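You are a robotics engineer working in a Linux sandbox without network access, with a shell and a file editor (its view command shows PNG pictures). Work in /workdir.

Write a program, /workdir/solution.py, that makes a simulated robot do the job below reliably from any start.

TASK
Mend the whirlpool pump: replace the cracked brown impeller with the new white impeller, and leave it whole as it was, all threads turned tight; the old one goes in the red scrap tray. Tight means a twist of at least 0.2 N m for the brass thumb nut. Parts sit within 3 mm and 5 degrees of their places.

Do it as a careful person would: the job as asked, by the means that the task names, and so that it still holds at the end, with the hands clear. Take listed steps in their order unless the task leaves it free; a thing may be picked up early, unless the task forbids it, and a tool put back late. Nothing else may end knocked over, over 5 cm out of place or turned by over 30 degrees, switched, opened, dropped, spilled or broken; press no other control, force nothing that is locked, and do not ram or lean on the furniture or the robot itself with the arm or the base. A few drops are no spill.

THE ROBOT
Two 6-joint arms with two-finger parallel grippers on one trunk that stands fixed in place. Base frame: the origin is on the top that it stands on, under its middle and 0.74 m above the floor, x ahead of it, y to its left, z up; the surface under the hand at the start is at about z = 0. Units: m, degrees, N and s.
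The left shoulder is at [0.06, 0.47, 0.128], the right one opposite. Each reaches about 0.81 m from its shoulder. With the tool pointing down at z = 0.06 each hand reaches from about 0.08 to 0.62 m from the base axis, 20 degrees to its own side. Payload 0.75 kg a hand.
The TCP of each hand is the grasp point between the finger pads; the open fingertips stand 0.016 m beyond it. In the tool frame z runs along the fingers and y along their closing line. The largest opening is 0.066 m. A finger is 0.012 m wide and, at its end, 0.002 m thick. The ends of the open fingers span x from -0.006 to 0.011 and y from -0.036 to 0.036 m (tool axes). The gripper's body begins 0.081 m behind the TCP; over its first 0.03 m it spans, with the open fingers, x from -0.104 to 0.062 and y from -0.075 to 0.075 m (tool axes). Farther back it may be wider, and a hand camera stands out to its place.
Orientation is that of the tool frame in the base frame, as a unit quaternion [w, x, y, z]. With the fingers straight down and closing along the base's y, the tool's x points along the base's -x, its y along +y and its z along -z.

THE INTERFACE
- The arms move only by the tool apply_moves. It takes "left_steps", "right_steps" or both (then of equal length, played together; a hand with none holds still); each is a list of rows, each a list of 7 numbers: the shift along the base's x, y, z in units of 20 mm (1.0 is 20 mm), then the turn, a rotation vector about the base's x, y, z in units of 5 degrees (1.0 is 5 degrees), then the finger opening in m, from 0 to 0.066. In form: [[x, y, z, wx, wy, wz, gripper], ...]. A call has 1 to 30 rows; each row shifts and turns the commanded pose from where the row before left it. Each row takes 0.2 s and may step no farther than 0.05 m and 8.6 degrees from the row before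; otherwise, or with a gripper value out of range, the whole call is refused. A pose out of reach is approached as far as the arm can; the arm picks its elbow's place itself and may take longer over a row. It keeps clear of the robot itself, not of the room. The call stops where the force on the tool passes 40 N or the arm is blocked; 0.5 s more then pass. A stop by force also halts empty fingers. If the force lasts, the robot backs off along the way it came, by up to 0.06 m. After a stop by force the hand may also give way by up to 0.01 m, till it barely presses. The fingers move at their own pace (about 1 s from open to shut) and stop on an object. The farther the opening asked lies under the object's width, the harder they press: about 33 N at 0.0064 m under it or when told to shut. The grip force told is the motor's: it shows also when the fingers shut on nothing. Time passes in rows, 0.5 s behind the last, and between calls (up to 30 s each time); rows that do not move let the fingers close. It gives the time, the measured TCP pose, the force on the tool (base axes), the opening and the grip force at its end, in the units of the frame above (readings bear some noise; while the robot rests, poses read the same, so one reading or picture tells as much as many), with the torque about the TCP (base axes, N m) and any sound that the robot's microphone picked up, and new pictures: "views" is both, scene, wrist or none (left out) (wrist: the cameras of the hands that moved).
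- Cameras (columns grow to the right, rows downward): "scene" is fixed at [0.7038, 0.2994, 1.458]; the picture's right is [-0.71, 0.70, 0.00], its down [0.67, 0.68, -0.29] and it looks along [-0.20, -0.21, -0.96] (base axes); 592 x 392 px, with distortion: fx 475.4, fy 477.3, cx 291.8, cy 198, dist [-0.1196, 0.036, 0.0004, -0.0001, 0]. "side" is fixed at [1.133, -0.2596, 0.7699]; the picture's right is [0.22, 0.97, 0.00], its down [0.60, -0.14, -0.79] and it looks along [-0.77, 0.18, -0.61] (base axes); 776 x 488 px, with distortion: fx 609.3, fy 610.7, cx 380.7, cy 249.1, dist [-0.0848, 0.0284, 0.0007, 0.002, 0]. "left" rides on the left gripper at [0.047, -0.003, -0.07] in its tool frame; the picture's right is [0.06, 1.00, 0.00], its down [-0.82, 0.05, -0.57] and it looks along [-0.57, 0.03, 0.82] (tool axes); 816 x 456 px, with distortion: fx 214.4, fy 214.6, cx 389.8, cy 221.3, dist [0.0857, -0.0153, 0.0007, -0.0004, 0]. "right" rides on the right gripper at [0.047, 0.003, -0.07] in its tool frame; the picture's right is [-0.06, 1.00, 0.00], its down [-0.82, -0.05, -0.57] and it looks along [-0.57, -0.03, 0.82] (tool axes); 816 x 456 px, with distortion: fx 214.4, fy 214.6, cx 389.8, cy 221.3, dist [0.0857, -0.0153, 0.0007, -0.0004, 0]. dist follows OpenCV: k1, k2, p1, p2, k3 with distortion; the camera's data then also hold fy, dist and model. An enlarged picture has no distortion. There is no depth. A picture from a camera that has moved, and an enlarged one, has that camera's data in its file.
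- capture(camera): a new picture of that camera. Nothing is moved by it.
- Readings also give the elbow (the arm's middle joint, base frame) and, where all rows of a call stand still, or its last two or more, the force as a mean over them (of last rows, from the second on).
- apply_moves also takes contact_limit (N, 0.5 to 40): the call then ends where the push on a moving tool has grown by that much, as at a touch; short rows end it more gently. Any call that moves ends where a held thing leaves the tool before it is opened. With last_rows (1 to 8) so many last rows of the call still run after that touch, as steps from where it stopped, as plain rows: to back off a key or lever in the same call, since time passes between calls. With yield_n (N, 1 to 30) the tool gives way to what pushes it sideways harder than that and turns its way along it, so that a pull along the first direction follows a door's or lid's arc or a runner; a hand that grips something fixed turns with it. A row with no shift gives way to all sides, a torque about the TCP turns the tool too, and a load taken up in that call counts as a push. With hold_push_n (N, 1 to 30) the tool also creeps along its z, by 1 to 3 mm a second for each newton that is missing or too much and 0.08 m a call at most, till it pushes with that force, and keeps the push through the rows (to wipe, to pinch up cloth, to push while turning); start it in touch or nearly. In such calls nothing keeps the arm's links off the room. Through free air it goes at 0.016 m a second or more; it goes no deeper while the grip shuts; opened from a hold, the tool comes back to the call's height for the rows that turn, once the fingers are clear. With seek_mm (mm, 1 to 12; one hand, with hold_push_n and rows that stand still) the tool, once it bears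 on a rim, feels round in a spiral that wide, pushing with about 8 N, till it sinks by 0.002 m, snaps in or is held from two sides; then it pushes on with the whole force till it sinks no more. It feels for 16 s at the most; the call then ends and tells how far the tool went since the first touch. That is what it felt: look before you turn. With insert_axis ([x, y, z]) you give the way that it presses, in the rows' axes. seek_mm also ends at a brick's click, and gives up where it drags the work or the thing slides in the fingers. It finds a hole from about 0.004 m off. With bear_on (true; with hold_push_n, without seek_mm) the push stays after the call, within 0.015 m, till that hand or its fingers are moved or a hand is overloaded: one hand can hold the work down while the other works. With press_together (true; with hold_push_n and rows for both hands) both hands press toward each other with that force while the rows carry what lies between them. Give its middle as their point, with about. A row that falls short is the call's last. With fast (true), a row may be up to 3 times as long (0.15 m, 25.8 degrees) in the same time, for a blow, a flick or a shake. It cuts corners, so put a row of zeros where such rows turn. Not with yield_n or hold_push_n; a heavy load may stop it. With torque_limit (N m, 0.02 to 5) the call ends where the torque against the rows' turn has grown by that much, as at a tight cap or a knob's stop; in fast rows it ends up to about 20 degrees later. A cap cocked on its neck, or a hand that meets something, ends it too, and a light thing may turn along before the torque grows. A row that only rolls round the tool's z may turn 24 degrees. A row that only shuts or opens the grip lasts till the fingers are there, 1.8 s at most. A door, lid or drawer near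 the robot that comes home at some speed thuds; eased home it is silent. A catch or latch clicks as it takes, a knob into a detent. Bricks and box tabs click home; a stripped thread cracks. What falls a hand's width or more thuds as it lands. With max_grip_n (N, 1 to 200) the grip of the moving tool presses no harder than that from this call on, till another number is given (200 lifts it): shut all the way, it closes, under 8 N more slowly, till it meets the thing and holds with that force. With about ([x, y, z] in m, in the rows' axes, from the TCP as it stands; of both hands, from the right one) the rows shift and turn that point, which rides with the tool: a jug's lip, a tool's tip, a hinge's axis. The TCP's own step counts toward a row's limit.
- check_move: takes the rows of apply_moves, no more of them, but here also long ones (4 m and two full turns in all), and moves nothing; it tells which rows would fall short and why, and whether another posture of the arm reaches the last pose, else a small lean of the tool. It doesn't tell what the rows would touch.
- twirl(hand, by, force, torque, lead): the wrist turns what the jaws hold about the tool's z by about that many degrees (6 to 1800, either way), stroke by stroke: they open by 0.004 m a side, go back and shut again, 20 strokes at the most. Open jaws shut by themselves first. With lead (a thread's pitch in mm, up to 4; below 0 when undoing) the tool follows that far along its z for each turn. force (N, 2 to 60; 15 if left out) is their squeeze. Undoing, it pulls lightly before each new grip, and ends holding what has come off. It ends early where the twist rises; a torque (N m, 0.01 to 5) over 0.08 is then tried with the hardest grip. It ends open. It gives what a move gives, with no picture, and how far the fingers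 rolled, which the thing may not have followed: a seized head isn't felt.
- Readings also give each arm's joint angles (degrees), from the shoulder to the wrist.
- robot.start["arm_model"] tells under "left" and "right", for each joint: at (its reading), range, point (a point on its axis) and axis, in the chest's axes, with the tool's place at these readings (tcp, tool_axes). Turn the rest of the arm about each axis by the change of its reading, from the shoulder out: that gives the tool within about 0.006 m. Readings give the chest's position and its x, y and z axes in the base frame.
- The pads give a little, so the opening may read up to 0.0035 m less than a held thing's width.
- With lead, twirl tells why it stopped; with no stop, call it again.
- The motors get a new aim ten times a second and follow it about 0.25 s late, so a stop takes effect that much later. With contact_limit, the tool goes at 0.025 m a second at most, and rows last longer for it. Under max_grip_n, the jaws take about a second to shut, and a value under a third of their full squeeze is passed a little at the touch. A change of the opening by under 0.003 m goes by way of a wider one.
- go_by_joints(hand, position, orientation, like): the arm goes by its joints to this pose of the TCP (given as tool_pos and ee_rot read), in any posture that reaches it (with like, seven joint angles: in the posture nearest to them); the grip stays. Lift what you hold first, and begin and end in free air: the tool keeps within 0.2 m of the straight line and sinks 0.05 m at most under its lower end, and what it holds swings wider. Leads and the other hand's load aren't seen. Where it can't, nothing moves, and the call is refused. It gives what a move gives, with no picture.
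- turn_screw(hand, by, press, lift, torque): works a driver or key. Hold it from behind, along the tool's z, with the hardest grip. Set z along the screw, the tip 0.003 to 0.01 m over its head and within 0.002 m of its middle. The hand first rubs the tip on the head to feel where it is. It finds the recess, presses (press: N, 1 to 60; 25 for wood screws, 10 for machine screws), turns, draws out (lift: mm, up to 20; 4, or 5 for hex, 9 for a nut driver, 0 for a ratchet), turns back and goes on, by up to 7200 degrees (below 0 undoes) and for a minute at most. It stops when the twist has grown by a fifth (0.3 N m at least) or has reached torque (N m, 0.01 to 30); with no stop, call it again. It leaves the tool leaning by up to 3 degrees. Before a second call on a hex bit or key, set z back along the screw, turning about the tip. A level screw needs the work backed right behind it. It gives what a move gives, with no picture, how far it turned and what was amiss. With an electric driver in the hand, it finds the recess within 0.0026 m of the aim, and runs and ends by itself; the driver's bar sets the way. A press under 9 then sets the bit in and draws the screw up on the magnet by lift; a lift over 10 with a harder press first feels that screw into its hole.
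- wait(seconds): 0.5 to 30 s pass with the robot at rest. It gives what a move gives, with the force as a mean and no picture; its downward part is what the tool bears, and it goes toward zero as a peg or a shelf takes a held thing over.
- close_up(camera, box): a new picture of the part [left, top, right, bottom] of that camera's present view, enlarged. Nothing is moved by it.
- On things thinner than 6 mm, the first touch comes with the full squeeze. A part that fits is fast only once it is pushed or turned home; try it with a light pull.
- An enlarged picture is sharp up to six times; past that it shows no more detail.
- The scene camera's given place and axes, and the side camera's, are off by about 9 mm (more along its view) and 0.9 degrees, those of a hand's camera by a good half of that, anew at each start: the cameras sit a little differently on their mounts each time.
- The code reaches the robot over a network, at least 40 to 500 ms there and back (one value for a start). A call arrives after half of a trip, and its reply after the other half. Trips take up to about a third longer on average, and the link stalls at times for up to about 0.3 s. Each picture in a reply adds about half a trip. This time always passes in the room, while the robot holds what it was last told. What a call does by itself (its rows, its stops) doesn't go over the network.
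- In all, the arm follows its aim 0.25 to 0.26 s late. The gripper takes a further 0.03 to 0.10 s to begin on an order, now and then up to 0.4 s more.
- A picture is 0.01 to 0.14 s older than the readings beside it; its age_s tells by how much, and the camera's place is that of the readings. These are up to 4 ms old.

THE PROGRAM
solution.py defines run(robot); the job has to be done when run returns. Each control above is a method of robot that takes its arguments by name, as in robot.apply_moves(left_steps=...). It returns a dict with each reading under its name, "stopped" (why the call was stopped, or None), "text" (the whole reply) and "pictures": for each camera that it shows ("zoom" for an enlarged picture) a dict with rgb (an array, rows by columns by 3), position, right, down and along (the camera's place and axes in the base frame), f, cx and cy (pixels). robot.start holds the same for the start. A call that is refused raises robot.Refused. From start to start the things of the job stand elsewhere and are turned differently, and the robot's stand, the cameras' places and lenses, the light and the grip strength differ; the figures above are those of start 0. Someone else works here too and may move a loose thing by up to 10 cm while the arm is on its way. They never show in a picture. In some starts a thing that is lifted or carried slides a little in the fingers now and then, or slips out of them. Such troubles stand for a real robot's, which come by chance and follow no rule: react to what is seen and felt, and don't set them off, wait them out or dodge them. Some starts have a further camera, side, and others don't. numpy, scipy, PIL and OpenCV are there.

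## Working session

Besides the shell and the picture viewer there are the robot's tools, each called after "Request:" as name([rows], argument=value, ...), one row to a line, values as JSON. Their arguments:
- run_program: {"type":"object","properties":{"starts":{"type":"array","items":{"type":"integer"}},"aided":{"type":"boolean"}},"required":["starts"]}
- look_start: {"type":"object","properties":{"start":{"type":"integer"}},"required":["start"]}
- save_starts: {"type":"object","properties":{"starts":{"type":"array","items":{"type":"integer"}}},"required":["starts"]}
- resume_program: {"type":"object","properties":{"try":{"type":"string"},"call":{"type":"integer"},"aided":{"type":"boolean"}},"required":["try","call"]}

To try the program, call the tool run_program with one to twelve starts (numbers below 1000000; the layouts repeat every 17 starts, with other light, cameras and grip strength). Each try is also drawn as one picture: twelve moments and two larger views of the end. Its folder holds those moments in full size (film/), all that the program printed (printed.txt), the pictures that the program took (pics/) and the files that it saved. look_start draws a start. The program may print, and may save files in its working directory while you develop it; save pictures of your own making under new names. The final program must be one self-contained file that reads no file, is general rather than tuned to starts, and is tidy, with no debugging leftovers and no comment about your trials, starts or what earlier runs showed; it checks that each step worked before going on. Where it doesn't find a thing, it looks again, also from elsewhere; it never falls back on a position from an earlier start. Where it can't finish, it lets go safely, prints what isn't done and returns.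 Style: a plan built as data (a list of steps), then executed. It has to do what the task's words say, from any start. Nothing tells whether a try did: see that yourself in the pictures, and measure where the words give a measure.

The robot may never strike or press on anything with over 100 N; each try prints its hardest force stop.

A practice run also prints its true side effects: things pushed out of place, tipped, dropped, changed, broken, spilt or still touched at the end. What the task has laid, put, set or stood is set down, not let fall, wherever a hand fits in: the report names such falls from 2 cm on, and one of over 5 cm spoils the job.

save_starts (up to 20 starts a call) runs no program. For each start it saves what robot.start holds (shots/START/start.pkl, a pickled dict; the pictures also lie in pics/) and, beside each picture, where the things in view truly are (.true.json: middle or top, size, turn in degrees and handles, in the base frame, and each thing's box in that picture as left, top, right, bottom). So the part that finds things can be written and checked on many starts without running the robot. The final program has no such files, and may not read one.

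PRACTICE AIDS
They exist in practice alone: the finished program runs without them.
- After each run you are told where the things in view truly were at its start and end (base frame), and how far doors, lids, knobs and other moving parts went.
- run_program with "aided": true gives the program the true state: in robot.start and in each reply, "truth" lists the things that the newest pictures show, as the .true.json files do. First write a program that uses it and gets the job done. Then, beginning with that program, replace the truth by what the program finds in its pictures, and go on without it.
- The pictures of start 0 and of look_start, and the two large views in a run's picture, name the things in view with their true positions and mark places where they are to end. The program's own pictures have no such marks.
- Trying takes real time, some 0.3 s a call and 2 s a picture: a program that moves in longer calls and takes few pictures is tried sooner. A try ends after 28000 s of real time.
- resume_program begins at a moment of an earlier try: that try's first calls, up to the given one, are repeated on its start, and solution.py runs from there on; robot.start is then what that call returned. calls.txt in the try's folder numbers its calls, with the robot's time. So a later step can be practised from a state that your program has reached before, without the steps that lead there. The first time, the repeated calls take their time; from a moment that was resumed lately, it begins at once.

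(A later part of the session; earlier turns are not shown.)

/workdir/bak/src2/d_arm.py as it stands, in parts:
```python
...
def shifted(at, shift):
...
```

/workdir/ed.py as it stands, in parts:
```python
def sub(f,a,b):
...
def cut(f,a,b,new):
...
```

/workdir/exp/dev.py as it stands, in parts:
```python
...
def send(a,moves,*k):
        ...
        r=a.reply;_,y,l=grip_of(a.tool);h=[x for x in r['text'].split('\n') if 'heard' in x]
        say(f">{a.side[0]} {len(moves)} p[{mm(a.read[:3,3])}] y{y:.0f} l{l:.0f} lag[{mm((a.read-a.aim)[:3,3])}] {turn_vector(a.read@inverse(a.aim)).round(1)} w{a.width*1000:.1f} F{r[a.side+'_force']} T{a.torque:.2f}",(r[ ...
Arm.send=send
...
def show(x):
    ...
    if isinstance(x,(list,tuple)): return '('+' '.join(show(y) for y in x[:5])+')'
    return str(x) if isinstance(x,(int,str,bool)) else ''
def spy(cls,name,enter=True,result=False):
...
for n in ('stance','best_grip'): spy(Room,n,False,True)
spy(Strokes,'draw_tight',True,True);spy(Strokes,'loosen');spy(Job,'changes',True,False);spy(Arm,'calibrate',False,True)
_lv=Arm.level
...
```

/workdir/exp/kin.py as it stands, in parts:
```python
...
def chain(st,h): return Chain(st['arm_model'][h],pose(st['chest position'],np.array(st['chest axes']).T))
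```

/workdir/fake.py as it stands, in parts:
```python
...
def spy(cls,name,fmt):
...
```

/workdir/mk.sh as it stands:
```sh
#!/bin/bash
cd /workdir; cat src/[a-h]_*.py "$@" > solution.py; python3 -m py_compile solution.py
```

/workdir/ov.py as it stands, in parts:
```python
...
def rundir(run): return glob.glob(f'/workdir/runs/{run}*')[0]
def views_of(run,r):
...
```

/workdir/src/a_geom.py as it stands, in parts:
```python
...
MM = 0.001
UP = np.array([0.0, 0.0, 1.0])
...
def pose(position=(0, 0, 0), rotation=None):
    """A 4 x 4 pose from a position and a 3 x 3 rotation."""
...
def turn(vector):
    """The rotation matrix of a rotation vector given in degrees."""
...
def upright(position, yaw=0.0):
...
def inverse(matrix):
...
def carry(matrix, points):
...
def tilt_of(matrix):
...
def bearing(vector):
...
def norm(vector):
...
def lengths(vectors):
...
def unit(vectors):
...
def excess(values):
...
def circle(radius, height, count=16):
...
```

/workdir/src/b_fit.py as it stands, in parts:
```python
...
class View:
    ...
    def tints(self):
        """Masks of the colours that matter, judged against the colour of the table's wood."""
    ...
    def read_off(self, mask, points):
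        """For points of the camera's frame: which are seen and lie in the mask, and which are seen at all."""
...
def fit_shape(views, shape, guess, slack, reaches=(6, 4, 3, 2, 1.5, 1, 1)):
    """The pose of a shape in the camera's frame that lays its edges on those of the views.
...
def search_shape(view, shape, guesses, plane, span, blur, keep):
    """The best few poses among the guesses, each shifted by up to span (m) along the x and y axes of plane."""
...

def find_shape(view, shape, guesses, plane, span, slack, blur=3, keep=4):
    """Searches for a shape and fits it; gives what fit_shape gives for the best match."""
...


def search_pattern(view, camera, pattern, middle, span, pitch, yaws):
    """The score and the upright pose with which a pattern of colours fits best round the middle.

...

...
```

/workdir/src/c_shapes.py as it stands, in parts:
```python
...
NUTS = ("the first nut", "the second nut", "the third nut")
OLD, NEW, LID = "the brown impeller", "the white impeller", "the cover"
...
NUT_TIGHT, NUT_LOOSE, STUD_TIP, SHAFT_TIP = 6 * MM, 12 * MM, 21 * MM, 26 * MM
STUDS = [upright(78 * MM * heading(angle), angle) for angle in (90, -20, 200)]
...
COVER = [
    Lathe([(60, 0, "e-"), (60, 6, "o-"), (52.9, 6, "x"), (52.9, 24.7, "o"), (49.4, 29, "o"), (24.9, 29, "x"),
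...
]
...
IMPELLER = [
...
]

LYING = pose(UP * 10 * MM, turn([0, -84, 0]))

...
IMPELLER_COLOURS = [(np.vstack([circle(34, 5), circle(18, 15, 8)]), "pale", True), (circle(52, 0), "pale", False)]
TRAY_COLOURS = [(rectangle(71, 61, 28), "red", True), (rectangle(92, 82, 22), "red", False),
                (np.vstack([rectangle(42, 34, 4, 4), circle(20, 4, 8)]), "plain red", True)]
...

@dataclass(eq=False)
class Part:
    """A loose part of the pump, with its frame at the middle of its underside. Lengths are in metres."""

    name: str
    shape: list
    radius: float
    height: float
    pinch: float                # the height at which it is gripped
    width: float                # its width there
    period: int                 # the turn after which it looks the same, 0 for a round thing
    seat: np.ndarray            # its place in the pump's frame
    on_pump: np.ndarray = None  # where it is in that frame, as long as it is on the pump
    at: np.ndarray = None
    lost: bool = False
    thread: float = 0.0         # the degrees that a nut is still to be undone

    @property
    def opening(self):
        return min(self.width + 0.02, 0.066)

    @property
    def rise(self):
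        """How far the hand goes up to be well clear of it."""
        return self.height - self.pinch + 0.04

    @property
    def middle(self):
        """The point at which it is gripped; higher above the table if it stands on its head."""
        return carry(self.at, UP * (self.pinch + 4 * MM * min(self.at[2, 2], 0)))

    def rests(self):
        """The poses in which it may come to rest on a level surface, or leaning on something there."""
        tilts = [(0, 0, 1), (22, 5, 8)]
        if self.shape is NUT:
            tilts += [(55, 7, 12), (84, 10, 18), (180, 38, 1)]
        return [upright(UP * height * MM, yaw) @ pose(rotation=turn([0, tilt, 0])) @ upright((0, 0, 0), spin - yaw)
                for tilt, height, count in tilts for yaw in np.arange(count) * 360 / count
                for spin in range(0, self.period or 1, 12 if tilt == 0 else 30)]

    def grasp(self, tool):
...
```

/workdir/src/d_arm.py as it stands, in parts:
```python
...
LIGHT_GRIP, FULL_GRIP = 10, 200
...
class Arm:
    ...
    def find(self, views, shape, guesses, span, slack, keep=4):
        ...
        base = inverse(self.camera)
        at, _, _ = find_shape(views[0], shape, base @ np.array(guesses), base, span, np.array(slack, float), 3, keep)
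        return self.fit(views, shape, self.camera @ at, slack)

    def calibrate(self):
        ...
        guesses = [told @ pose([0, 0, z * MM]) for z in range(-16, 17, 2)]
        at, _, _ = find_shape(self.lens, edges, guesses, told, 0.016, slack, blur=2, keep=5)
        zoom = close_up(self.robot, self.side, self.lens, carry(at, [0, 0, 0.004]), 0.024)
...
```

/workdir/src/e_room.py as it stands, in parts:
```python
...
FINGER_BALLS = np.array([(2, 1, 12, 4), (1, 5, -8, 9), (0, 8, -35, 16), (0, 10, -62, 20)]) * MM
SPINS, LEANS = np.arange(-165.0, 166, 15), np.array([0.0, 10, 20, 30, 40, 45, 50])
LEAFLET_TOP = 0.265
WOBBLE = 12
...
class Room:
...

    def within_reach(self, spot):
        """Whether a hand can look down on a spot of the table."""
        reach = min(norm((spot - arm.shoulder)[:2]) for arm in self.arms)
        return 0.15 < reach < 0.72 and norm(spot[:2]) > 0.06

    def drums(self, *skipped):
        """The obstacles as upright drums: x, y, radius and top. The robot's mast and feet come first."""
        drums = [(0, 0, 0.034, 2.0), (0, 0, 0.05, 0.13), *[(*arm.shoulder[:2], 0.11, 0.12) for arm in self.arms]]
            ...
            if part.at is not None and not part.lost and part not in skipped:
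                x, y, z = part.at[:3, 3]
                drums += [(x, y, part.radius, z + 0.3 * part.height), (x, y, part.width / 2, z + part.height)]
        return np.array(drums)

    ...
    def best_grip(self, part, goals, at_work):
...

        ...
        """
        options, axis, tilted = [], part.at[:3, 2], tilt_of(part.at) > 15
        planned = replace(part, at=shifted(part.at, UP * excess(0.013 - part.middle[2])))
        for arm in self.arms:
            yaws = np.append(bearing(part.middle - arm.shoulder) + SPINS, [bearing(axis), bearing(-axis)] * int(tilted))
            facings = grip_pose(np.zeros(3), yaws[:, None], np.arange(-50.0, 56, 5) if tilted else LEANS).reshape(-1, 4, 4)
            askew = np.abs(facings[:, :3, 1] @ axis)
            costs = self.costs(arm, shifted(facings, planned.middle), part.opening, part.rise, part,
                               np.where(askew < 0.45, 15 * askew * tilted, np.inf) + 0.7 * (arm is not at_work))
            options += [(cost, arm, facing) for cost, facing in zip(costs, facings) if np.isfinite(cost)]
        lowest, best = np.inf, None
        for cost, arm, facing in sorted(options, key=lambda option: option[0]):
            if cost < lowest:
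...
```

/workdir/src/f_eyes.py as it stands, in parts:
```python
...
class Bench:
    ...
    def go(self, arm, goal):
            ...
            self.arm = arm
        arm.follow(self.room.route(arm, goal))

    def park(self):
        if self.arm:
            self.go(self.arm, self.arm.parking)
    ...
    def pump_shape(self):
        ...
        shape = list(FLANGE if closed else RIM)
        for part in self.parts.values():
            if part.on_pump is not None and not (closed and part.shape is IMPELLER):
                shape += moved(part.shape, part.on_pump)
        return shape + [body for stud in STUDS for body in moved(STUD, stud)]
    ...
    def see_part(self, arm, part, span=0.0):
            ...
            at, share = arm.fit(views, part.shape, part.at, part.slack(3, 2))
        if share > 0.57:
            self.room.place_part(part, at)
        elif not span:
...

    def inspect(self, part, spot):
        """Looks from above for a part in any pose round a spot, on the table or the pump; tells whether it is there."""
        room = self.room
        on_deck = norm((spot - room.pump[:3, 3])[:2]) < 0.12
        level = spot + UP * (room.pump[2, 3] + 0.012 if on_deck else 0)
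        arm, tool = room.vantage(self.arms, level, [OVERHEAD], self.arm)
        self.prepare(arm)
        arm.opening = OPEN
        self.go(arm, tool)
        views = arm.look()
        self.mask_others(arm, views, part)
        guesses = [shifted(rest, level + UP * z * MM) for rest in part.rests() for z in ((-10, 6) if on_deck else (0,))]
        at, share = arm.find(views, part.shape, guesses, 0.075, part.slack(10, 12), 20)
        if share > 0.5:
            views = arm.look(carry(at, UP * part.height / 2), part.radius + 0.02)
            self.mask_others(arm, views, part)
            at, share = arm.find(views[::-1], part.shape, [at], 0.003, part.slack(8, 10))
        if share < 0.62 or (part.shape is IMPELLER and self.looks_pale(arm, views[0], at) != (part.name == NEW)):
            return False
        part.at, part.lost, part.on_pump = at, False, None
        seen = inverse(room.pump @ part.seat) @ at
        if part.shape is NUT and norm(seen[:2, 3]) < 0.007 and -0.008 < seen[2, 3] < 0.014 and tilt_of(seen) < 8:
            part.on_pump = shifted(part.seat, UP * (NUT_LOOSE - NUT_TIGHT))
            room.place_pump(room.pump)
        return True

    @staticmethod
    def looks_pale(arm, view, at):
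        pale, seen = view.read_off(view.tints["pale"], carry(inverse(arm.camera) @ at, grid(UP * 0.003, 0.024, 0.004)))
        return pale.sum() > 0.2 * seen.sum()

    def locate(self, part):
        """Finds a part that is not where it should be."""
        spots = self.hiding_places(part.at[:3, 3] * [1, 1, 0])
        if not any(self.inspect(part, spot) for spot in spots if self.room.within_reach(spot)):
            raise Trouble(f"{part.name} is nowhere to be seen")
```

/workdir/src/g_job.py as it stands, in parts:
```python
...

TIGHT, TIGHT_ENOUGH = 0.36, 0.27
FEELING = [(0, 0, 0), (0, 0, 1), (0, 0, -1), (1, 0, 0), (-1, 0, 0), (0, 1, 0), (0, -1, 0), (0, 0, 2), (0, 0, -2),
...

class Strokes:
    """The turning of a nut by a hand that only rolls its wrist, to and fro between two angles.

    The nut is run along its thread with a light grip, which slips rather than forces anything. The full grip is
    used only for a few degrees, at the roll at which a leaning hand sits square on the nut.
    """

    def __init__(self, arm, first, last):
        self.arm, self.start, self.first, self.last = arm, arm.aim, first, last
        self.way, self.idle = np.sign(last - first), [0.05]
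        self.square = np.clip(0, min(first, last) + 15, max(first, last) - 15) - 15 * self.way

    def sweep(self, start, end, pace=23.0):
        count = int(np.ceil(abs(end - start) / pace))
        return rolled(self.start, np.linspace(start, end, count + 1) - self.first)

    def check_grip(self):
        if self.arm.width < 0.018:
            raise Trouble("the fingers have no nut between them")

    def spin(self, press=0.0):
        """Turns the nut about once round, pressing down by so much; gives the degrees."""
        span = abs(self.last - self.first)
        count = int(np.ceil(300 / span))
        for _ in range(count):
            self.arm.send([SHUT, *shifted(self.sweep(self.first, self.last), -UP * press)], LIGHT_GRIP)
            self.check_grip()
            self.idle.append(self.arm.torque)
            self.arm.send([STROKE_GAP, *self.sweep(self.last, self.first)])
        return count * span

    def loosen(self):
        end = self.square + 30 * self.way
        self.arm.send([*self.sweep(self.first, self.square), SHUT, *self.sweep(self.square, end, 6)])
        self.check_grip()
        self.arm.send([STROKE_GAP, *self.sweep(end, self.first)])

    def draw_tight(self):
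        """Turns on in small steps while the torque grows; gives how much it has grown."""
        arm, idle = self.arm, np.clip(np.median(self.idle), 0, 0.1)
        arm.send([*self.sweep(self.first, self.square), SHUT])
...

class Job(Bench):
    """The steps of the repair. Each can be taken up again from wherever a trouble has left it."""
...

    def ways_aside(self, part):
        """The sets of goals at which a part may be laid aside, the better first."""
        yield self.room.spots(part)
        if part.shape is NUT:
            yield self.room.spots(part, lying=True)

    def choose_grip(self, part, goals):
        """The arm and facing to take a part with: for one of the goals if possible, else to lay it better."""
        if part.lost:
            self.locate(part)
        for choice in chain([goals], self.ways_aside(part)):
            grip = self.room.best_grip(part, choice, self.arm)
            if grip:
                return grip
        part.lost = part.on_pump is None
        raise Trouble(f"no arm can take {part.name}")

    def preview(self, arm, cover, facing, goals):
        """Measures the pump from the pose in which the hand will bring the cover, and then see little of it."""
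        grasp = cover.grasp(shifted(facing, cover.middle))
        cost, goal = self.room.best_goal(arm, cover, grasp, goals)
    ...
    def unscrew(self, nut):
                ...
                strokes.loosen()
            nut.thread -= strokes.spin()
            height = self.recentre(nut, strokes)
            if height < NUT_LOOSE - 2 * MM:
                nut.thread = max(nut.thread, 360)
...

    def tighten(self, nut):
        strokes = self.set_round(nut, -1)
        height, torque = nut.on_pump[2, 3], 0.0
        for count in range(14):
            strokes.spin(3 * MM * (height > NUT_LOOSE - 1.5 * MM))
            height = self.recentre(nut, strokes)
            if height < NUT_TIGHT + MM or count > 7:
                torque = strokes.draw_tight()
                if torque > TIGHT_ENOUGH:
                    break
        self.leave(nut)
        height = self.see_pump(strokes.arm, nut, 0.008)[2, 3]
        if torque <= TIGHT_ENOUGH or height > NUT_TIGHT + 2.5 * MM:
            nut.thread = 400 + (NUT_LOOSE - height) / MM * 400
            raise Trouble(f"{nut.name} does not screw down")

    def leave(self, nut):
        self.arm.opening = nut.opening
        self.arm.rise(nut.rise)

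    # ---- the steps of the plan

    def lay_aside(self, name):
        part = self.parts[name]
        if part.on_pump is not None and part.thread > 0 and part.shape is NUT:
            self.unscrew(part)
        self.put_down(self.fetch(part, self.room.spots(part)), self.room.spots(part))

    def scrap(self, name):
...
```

View /workdir/pics/a.png

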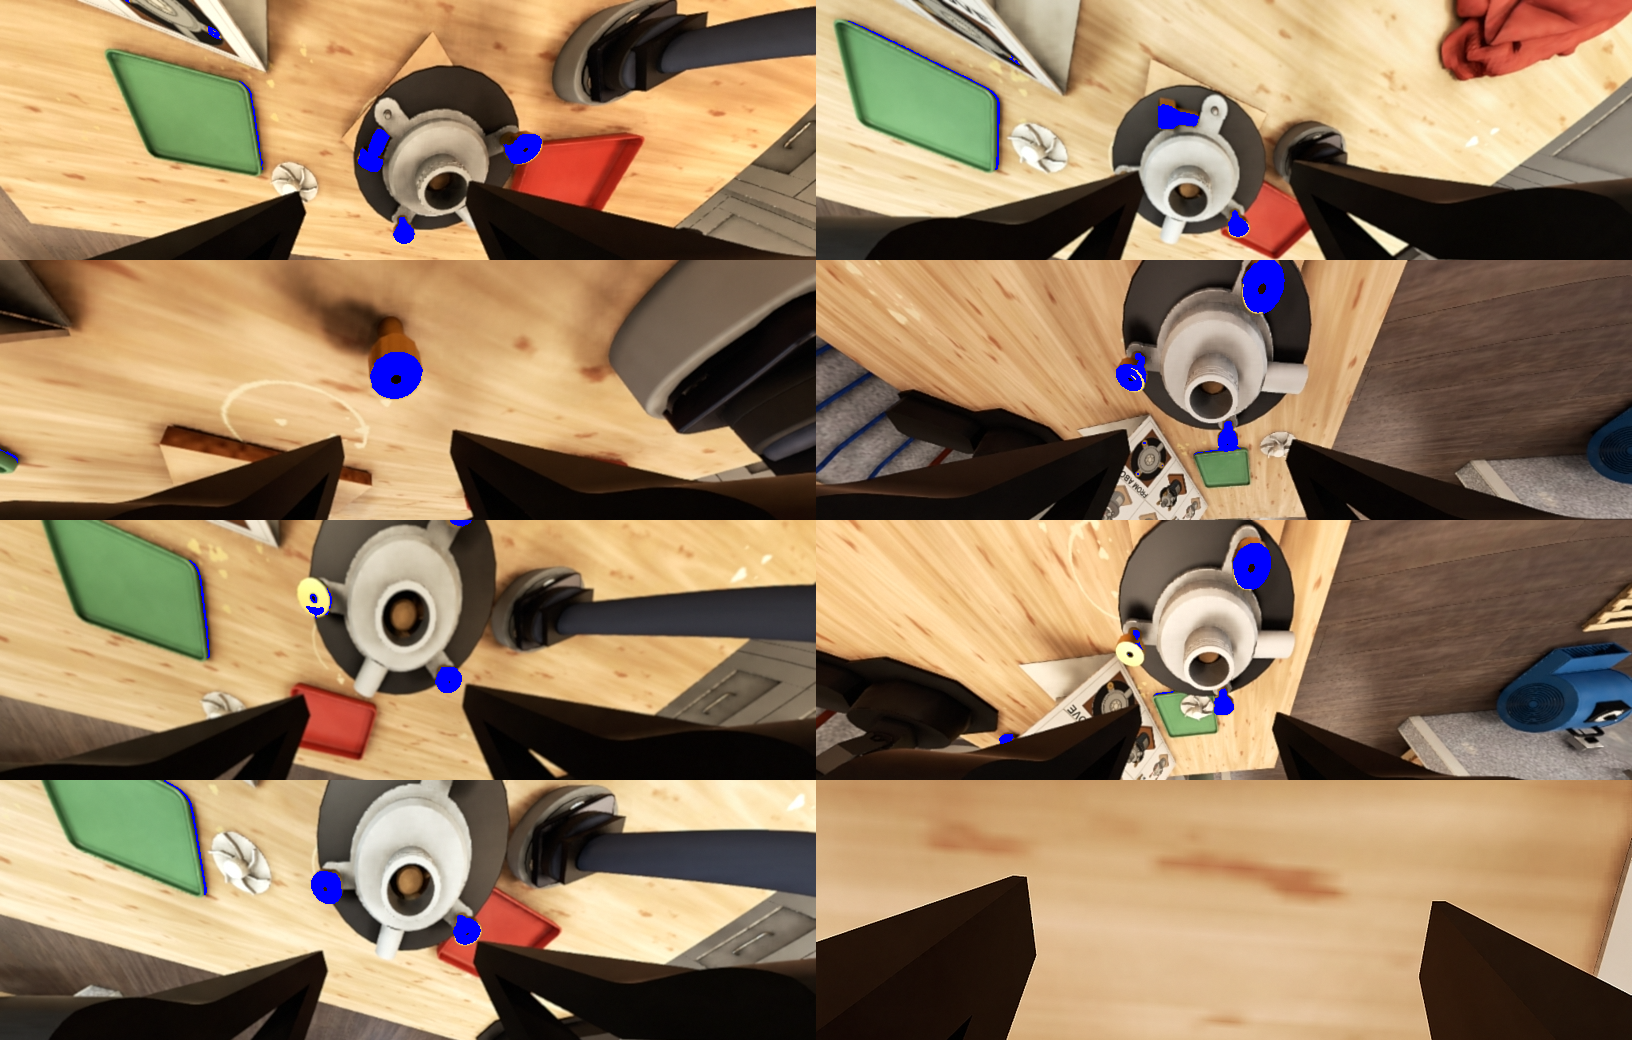

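```bash
cd /workdir && export OMP_NUM_THREADS=1 && cat > /tmp/e.py <<'EOF'
from ed import *
B,C,D,E,F,G=['src/'+f for f in 'b_fit.py c_shapes.py d_arm.py e_room.py f_eyes.py g_job.py'.split()]
# ---- search: judge the candidates in all views
cut(B,'def find_shape(','def search_pattern','''def find_shape(views, shape, guesses, plane, span, slack, blur=3, keep=4):
    """Searches for a shape in the first view and fits it to all; gives the pose of the best match."""
    fits = []
    for at in search_shape(views[0], shape, guesses, plane, span, blur, keep):
        at, _, _ = fit_shape(views[:1], shape, at, slack, [blur * k for k in (2.5, 2, 1.5, 1.2, 1)])
        fits.append(fit_shape(views, shape, at, slack, (6, 4, 2, 1.5, 1, 1) if views[1:] else (2, 1.5, 1, 1)))
    return max(fits, key=lambda fit: (fit[1] - 0.25) * np.sqrt(fit[2]))[0]


''')
sub(D,'at, _, _ = find_shape(views[0], shape,','at = find_shape(views, shape,')
sub(D,'at, _, _ = find_shape(self.lens, edges,','at = find_shape([self.lens], edges,')
# ---- parts
sub(C,'''TRAY_COLOURS =''','''NUT_COLOURS = [(circle(5, 13, 8), "brass", True), (circle(36, 13), "brass", False)]
TRAY_COLOURS =''')
cut(C,'@dataclass(eq=False)',None,'''@dataclass(eq=False)
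class Part:
    """A loose part of the pump, with its frame at the middle of its underside. Lengths are in metres."""

    name: str
    shape: list
    bulk: np.ndarray            # upright drums that hold it: x, y, radius and top
    pinch: float                # the height at which it is gripped
    period: int                 # the turn after which it looks the same, 0 for a round thing
    seat: np.ndarray            # its place in the pump's frame
    on_pump: np.ndarray = None  # where it is in that frame, as long as it is on the pump
    at: np.ndarray = None
    lost: bool = False
    endwise: bool = False       # whether it lies on its side and is to be gripped by its ends
    thread: float = 0.0         # the degrees that a nut is still to be undone

    @property
    def radius(self):
        return np.max(lengths(self.bulk[:, :2]) + self.bulk[:, 2])

    @property
    def height(self):
        return self.bulk[-1, 3]

    @property
    def width(self):
        return self.height if self.endwise else 2 * self.bulk[-1, 2]

    @property
    def opening(self):
        return min(self.width + (0.012 if self.endwise else 0.02), 0.066)

    @property
    def rise(self):
        """How far the hand goes up to be well clear of it."""
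        return self.height - self.pinch + 0.04

    @property
    def middle(self):
        """The point at which it is gripped. A thing that isn't upright is taken higher, for the fingertips' sake."""
        if self.endwise:
            return carry(self.at, UP * self.height / 2) + UP * 6 * MM
        return carry(self.at, UP * self.pinch) + UP * MM * np.interp(tilt_of(self.at), (45, 75, 180), (0, 1.5, 5))

    def drums(self):
        """Upright drums that hold it as it stands or lies: x, y, radius and top."""
        if tilt_of(self.at) > 45:
            x, y, z = carry(self.at, UP * self.height / 2)
            return [(x, y, np.hypot(self.radius, self.height / 2), z + self.radius)]
        tops = carry(self.at, self.bulk[:, [0, 1, 3]])
        return list(np.column_stack([tops[:, :2], self.bulk[:, 2], tops[:, 2]]))

    def rests(self):
        """The poses in which it may come to rest over the origin of a level surface, or lean on something there."""
        tilts = [(0, 1), (22, 8)] + [(55, 12), (80, 18), (180, 1)] * (self.shape is NUT)
        radii, heights = (self.shape[0].points - [0, self.height / 2]).T
        rests = []
        for tilt, count in tilts:
            lift = np.max(radii * np.sin(np.radians(tilt)) - heights * np.cos(np.radians(tilt)))
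            rests += [upright(UP * lift, yaw) @ pose(rotation=turn([0, tilt, 0])) @ upright(-UP * self.height / 2, spin)
                      for yaw in np.arange(count) * 360 / count
                      for spin in np.arange(0, self.period or 1, 30 if tilt else 12) - yaw]
        return rests

    def grasp(self, tool):
        """Its pose in the frame of a tool that grips it; a round part counts as turned square to the fingers."""
        grasp = inverse(tool) @ self.at
        if self.period:
            return grasp
        return grasp @ upright((0, 0, 0), bearing(-grasp[2]) if self.endwise else bearing(grasp[1]) - 90)

    def slack(self, shift, tilt):
        return [shift, shift, shift, tilt, tilt, tilt if self.period else 0.01]


def pump_parts():
    """The parts by name, as they are at the start."""
    nuts = [Part(name, NUT, NUT_BULK, 0.030, 0, shifted(stud, UP * NUT_TIGHT), thread=2400)
            for name, stud in zip(NUTS, STUDS)]
    old, new = (Part(name, IMPELLER, IMPELLER_BULK, 0.027, 60, pose(UP * 4 * MM)) for name in (OLD, NEW))
    cover = Part(LID, COVER, COVER_BULK, 0.044, 360, pose())
    for part in (*nuts, old, cover):
        part.on_pump = part.seat
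    return {part.name: part for part in (*nuts, old, new, cover)}
''')
sub(C,'''LYING = pose''','''NUT_BULK = np.array([(0, 0, 13, 38)]) * MM
IMPELLER_BULK = np.array([(0, 0, 40, 11), (0, 0, 12, 32)]) * MM
COVER_BULK = np.array([*[(*stud[:2, 3] / MM, 13, 5) for stud in STUDS], (0, -62, 14, 29), (0, -79, 14, 29),
                       (0, 0, 60, 5), (0, 0, 53, 27), (0, 0, 25, 64)]) * MM
LYING = pose''')
sub(E,'''                x, y, z = part.at[:3, 3]
                drums += [(x, y, part.radius, z + 0.3 * part.height), (x, y, part.width / 2, z + part.height)]
''','''                drums += part.drums()
''')
cut(E,'        options, axis, tilted = [], part.at[:3, 2]','        lowest, best = np.inf, None','''        options, axis, tilted = [], part.at[:3, 2], tilt_of(part.at) > 15
        middle = part.middle + UP * excess(0.011 - part.middle[2])
        for arm in self.arms:
            yaws = np.append(bearing(middle - arm.shoulder) + SPINS, bearing(axis) + np.arange(0, 360 * tilted, 90))
            facings = grip_pose(np.zeros(3), yaws[:, None], TILTED_LEANS if tilted else LEANS).reshape(-1, 4, 4)
            askew = np.abs(facings[:, :3, 1] @ axis)
            askew = np.sqrt(excess(1 - askew ** 2)) if part.endwise else askew
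            costs = self.costs(arm, shifted(facings, middle), part.opening, part.rise, part,
                               np.where(askew < 0.45, 15 * askew * tilted, np.inf) + 0.7 * (arm is not at_work))
            options += [(cost, arm, facing) for cost, facing in zip(costs, facings) if np.isfinite(cost)]
''')
sub(E,'''SPINS, LEANS = np.arange(-165.0, 166, 15), np.array([0.0, 10, 20, 30, 40, 45, 50])
''','''SPINS = np.arange(-165.0, 166, 15)
LEANS, TILTED_LEANS = np.array([0.0, 10, 20, 30, 40, 45, 50]), np.arange(-50.0, 56, 5)
''')
cut(E,'    def within_reach','    def drums','''    def within_reach(self, spot):
        """Whether a spot is on the table, and a hand can look down on it."""
        top = cv2.convexHull(self.table[self.free > 0.025, :2].astype(np.float32))
        reach = min(norm((spot - arm.shoulder)[:2]) for arm in self.arms)
        return 0.17 < reach < 0.72 and cv2.pointPolygonTest(top, tuple(map(float, spot[:2])), True) > -0.02

''')
# ---- looking for lost things
sub(F,'''        for part in self.parts.values():
            if part.at is not None and not part.lost:
                now.hide''','''        now.hidden = cv2.dilate(before.tints["dark"].astype(np.uint8), np.ones((9, 9), np.uint8))
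        for part in self.parts.values():
            if part.at is not None and not part.lost:
                now.hide''')
cut(F,'    def inspect(self','    def locate','''    def inspect(self, part, spot):
        """Looks from above for a part in any pose round a spot, on the table or the pump; tells whether it is there."""
        room = self.room
        on_deck = norm((spot - room.pump[:3, 3])[:2]) < 0.11
        spot = spot + UP * (room.pump[2, 3] + 0.003 if on_deck else 0)
        arm, tool = room.vantage(self.arms, spot, [OVERHEAD], self.arm)
        self.prepare(arm)
        arm.opening = OPEN
        self.go(arm, tool)
        at = self.pick_out(arm, part, spot, (-10, 5) if on_deck else (0,))
        if at is None:
            return False
        part.at, part.lost, part.on_pump = at, False, None
        seen = inverse(room.pump @ part.seat) @ at
        if part.shape is NUT and norm(seen[:2, 3]) < 0.007 and -0.008 < seen[2, 3] < 0.014 and tilt_of(seen) < 8:
            part.on_pump = shifted(part.seat, UP * (NUT_LOOSE - NUT_TIGHT))
            room.place_pump(room.pump)
        return True

    def pick_out(self, arm, part, spot, heights):
        """The pose in which the hand camera shows a part round a spot, or None."""
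        views, span = arm.look(), 0.075
        self.mask_others(arm, views, part)
        if part.shape is NUT:
            score, at = search_pattern(views[0], arm.camera, NUT_COLOURS, spot, 0.13, 0.006, [0])
            if score > 0.75:
                spot, span = at[:3, 3], 0.02
                views = arm.look(spot + UP * 0.013, 0.04)
                self.mask_others(arm, views, part)
        guesses = [shifted(rest, spot + UP * z * MM) for rest in part.rests() for z in heights]
        at, share = arm.find(views, part.shape, guesses, span, part.slack(10, 12), 16)
        inside = carry(inverse(arm.camera) @ at, circle(0.6 * part.radius, part.height / 3))
        pale, seen = views[0].read_off(views[0].tints["pale"], inside)
        if share > 0.62 and seen.mean() > 0.6 and (pale.sum() > 0.25 * seen.sum()) == (part.name in (NEW, LID)):
            return at
        return None

''')
# ---- an aim that the robot has cut short
sub(F,'''        arm.follow(self.room.route(arm, goal))
''','''        arm.follow(self.room.route(arm, goal))
        if norm((arm.read - arm.aim)[:3, 3]) > 0.03:
            arm.aim = arm.read
''')
# ---- grips
cut(G,'    def ways_aside','    def preview','''    def ways_aside(self, part):
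        """The sets of goals at which a part may be laid aside, the better first."""
        if not part.endwise:
            yield self.room.spots(part)
        if part.shape is NUT:
            yield self.room.spots(part, lying=True)

    def choose_grip(self, part, goals):
        """The arm and facing to take a part with: for one of the goals if possible, else to lay it better."""
        if part.lost:
            self.locate(part)
        for part.endwise in (False, True)[:1 + (60 < tilt_of(part.at) < 120)]:
            for choice in chain([goals], self.ways_aside(part)):
                grip = self.room.best_grip(part, choice, self.arm)
                if grip:
                    return grip
        part.lost, part.endwise = part.on_pump is None, False
        raise Trouble(f"no arm can take {part.name}")

''')
sub(G,'''        self.put_down(self.fetch(part, self.room.spots(part)), self.room.spots(part))
''','''        if not self.laden:
            self.pick(part, self.room.spots(part))
        self.set_aside(self.laden)
''')
EOF
PYTHONPATH=. python3 /tmp/e.py; cat > t24.py <<'EOF'
from ov import *
import time
ims=[];part=pump_parts()[NUTS[0]]
for run,i,spot in (('021_start3',23,[.26,-.115,.138]),('021_start6',23,[.13,-.135,.138]),('021_start6',25,[.13,-.135,.138])):
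    R=pickle.load(open(rundir(run)+'/rec.pkl','rb'));r=R[i];vs=views_of(run,r)[::-1];cam=r['camera'];t=time.time()
    score,at=search_pattern(vs[0],cam,NUT_COLOURS,np.array(spot),.13,.006,[0]);print(score,at[:3,3],time.time()-t)
    gs=[shifted(rest,at[:3,3]+UP*z*MM) for rest in part.rests() for z in (-10,5)];base=inverse(cam);sl=np.array(part.slack(10,12),float)
    a=find_shape(vs,NUT,base@np.array(gs),base,.02,sl,3,16);a,sh,n=fit_shape(vs,NUT,a,sl);w=cam@a
    print(sh,n,carry(w,UP*.019),tilt_of(w),bearing(w[:3,2]),time.time()-t);ims.append(cv2.resize(draw(vs[1],NUT,a),(816,456)))
save(ims,2)
EOF
python3 t24.py
```

```text
1.0 [ 0.279 -0.104  0.138] 0.183685302734375
0.6246178016036289 260 [ 0.283 -0.101  0.152] 75.53085519066929 26.90506535149582 3.3142731189727783
1.0 [ 0.169 -0.145  0.138] 0.0934457778930664
0.6519091761365685 330 [ 0.16  -0.142  0.146] 77.05773503986914 -26.112361705194232 2.458176374435425
1.0 [ 0.169 -0.145  0.138] 0.09828996658325195
0.6400565183607095 332 [ 0.16  -0.142  0.144] 79.59370851941578 -26.220462325689276 2.2388997077941895
```

View /workdir/pics/a.png

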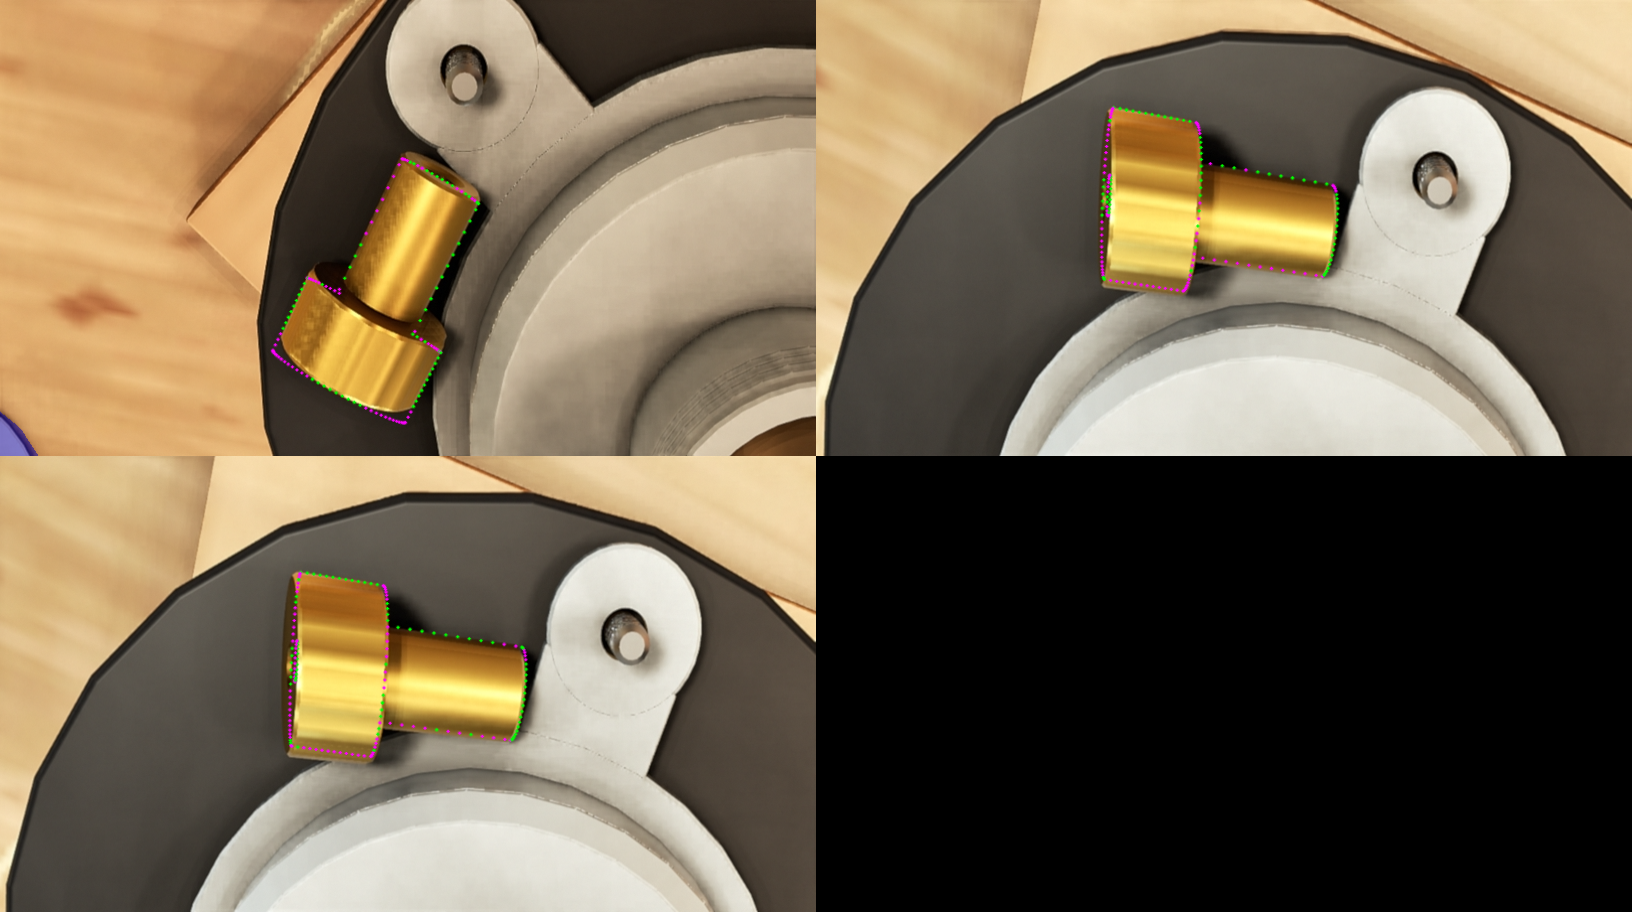

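```bash
cd /workdir && export OMP_NUM_THREADS=1 && cat > /tmp/e.py <<'EOF'
from ed import *
B,C,D,E,F,G=['src/'+f for f in 'b_fit.py c_shapes.py d_arm.py e_room.py f_eyes.py g_job.py'.split()]
sub(F,'''        if share > 0.62 and seen.mean() > 0.6 and (pale.sum() > 0.25 * seen.sum()) == (part.name in (NEW, LID)):
            return at
        return None
''','''        right_colour = (pale.sum() > 0.3 * seen.sum()) == (part.name in (NEW, LID))
        return at if share > (0.5 if views[1:] else 0.62) and seen.mean() > 0.6 and right_colour else None
''')
sub(F,'        if share > 0.57:\n','        if share > (0.57 if tilt_of(at) < 45 else 0.47):\n')
cut(G,'TIGHT, TIGHT_ENOUGH =','FEELING','''SEATED, TIGHT_ENOUGH, TIGHT = 0.13, 0.27, 0.36
''')
cut(G,'class Strokes','class Job','''class Strokes:
    """The turning of a nut by a hand that only rolls its wrist, to and fro between two angles.

    Fingers that roll on round a nut which stands still work their way off it, so the last turn goes step by step.
    Loosening and tightening are done about the roll at which a leaning hand sits square on the nut.
    """

    def __init__(self, arm, first, last):
        self.arm, self.start, self.first, self.last = arm, arm.aim, first, last
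        self.way, self.idle = np.sign(last - first), [0.05]
        self.square = np.clip(0, min(first, last) + 15, max(first, last) - 15) - 10 * self.way
        self.count = int(np.ceil(300 / abs(last - first)))
        self.round = self.count * abs(last - first)

    def rolls(self, start, end, pace=23.0):
        return np.linspace(start, end, int(np.ceil(abs(end - start) / pace)) + 1)

    def roll(self, rolls, grip=FULL_GRIP, press=0.0):
        """Rolls the shut hand through these angles; gives the torque beyond that of a nut which runs freely."""
        self.arm.send([SHUT, *shifted(rolled(self.start, np.subtract(rolls, self.first)), -UP * press)], grip)
        if self.arm.width < 0.018:
            raise Trouble("the fingers have no nut between them")
        return self.arm.torque - np.clip(np.median(self.idle), 0, 0.1)

    def regrip(self, start, end):
        self.arm.send([STROKE_GAP, *rolled(self.start, self.rolls(start, end) - self.first)])

    def spin(self, press=0.0):
        """Runs the nut about once round with a light grip, pressing down by so much."""
        for _ in range(self.count):
            self.roll(self.rolls(self.first, self.last), LIGHT_GRIP, press)
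            self.idle.append(self.arm.torque)
            self.regrip(self.last, self.first)

    def loosen(self):
        end = self.square + 24 * self.way
        self.regrip(self.first, self.square)
        self.roll(self.rolls(self.square, end, 6))
        self.regrip(end, self.first)

    def run_home(self):
        """Turns the nut about once round, unless it meets its seat before; tells whether it does."""
        for _ in range(self.count):
            self.roll([self.first])
            for roll in self.rolls(self.first, self.last)[1:]:
                if self.roll([roll]) > SEATED:
                    self.regrip(roll, self.first)
                    return True
            self.regrip(self.last, self.first)
        return False

    def draw_tight(self):
        """Turns on in small steps while the torque grows; tells whether the nut is tight, and then stays there."""
        self.regrip(self.first, self.square)
        torques = [self.roll([self.square])]
        for roll in self.square + self.way * np.arange(2, 25, 2):
            torques.append(self.roll([roll]))
            if max(torques) > TIGHT or (len(torques) > 3 and max(torques[-2:]) < max(SEATED, max(torques) - 0.06)):
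                break
        if max(torques) < TIGHT_ENOUGH:
            self.regrip(roll, self.first)
        return max(torques) >= TIGHT_ENOUGH


''')
sub(G,'''            nut.thread -= strokes.spin()
''','''            strokes.spin()
            nut.thread -= strokes.round
''')
cut(G,'    def tighten(self','    # ---- the steps of the plan','''    def tighten(self, nut):
        strokes = self.set_round(nut, -1)
        height, tight = nut.on_pump[2, 3], False
        for count in range(1, 13):
            seated = False
            if height > NUT_TIGHT + 1.7 * MM and count * strokes.round < 2000:
                strokes.spin(3 * MM * (height > NUT_LOOSE - 1.5 * MM))
            else:
                seated = strokes.run_home()
            height = self.recentre(nut, strokes)
            tight = seated and strokes.draw_tight()
            if tight:
                break
        self.leave(nut)
        height = self.see_pump(strokes.arm, nut, 0.008)[2, 3]
        if not tight or height > NUT_TIGHT + 2.5 * MM:
            nut.thread = 400 + (NUT_LOOSE - height) / MM * 400
            raise Trouble(f"{nut.name} does not screw down")

    def leave(self, nut):
        self.arm.send([nut.opening])
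        self.arm.rise(nut.rise)

''')
sub('exp/dev.py',"spy(Strokes,'loosen');","spy(Strokes,'loosen');spy(Strokes,'run_home',True,True);")
sub('exp/dev.py',"w{a.width*1000:.1f} F","w{a.width*1000:.1f} g{r[a.side+'_grasp_force']:.0f} F")
sub('exp/dev.py',"isinstance(x,(int,str,bool))","isinstance(x,(int,str,bool,np.bool_))")
EOF
PYTHONPATH=. python3 /tmp/e.py; grep -n "def roll" -A8 src/g_job.py | head -30; ./mk.sh;  (timeout 500 python3 fake.py 6 > /tmp/f0.txt 2>&1 & timeout 500 python3 fake.py 5 > /tmp/f5.txt 2>&1; wait; cat /tmp/f0.txt /tmp/f5.txt)
```

```text
24:    def rolls(self, start, end, pace=23.0):
25-        return np.linspace(start, end, int(np.ceil(abs(end - start) / pace)) + 1)
26-
27:    def roll(self, rolls, grip=FULL_GRIP, press=0.0):
28-        """Rolls the shut hand through these angles; gives the torque beyond that of a nut which runs freely."""
29-        self.arm.send([SHUT, *shifted(rolled(self.start, np.subtract(rolls, self.first)), -UP * press)], grip)
30-        if self.arm.width < 0.018:
31-            raise Trouble("the fingers have no nut between them")
32-        return self.arm.torque - np.clip(np.median(self.idle), 0, 0.1)
33-
34-    def regrip(self, start, end):
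35-        self.arm.send([STROKE_GAP, *rolled(self.start, self.rolls(start, end) - self.first)])
6 1121s calls 436 pics 221 cpu 86 Tr0/320 Gfir:r0,-15 P(-0.09,-0.21) Tr0/240 Gsec:r0,30 P(-0.09,-0.33) Tr0/320 Gthi:r0,-75 P(-0.18,-0.27) Gcov:r20,0 gap-1 P(-0.18,0.09) Gbro:r10,15 gap-3 gap-1 P(0.06,0.10) gap-3 Gwhi:r0,-15 Gcov:r20,0 gap-1 Gfir:r0,0 Tr0/320 Gsec:r0,0 Tr0/240 gap3 Gthi:r0,0 Tr0/320 []
5 1369s calls 575 pics 235 cpu 90 Tl0/320 Gfir:l10,0 P(0.18,-0.06) Tl0/320 Gsec:l0,-15 P(0.27,0.27) Tl20/70 strain@314l[0.43, 0.03, 0.22, -82.92, 16.84] Gthi:l30,0 strain@510l[0.44, 0.03, 0.23, -79.48, 18.83] P(0.12,-0.15) Gcov:l10,0 P(-0.18,0.18) Gbro:l0,0 P(0.05,0.23) Gnone Gwhi:r20,-15 P(0.00,-0.21) Gwhi:r30,15 Gcov:l10,0 Gfir:l10,0 Tl0/320 Gsec:l0,0 Tl0/320 Gthi:l30,0 Tl20/70 strain@1131l[0.43, 0.03, 0.22, -16.25, 16.84] []
```

```bash
cd /workdir && cat > exp/x2.py <<'EOF'

# ---- experiment: in some starts a nut is let go above the pump
MODE={}
_pick=Job.pick
def pick(job,part,goals):
    _pick(job,part,goals)
    if MODE['drop'] and part.shape is NUT:
        out=unit((part.at-job.room.pump)[:3,3]*[1,1,0]);sh=[0.012,0.006,0] if MODE['drop']==1 else 0.022*out
        MODE['drop']=0;arm=job.laden;arm.follow([shifted(arm.tool,sh)]);arm.load=None;part.lost=True;arm.send([0.04]);raise Trouble('let go on purpose')
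Job.pick=pick
_run2=run
def run(robot):
    key=tuple(robot.start['left_tool_pos']);MODE['drop']=DROPS.get(key,0);print(key,MODE);_run2(robot)
DROPS={(0.3005, 0.4697, 0.325): 1, (0.2712, 0.0987, 0.3019): 2}
EOF
./mk.sh exp/dev.py exp/x2.py
```

```text
(no output)
```

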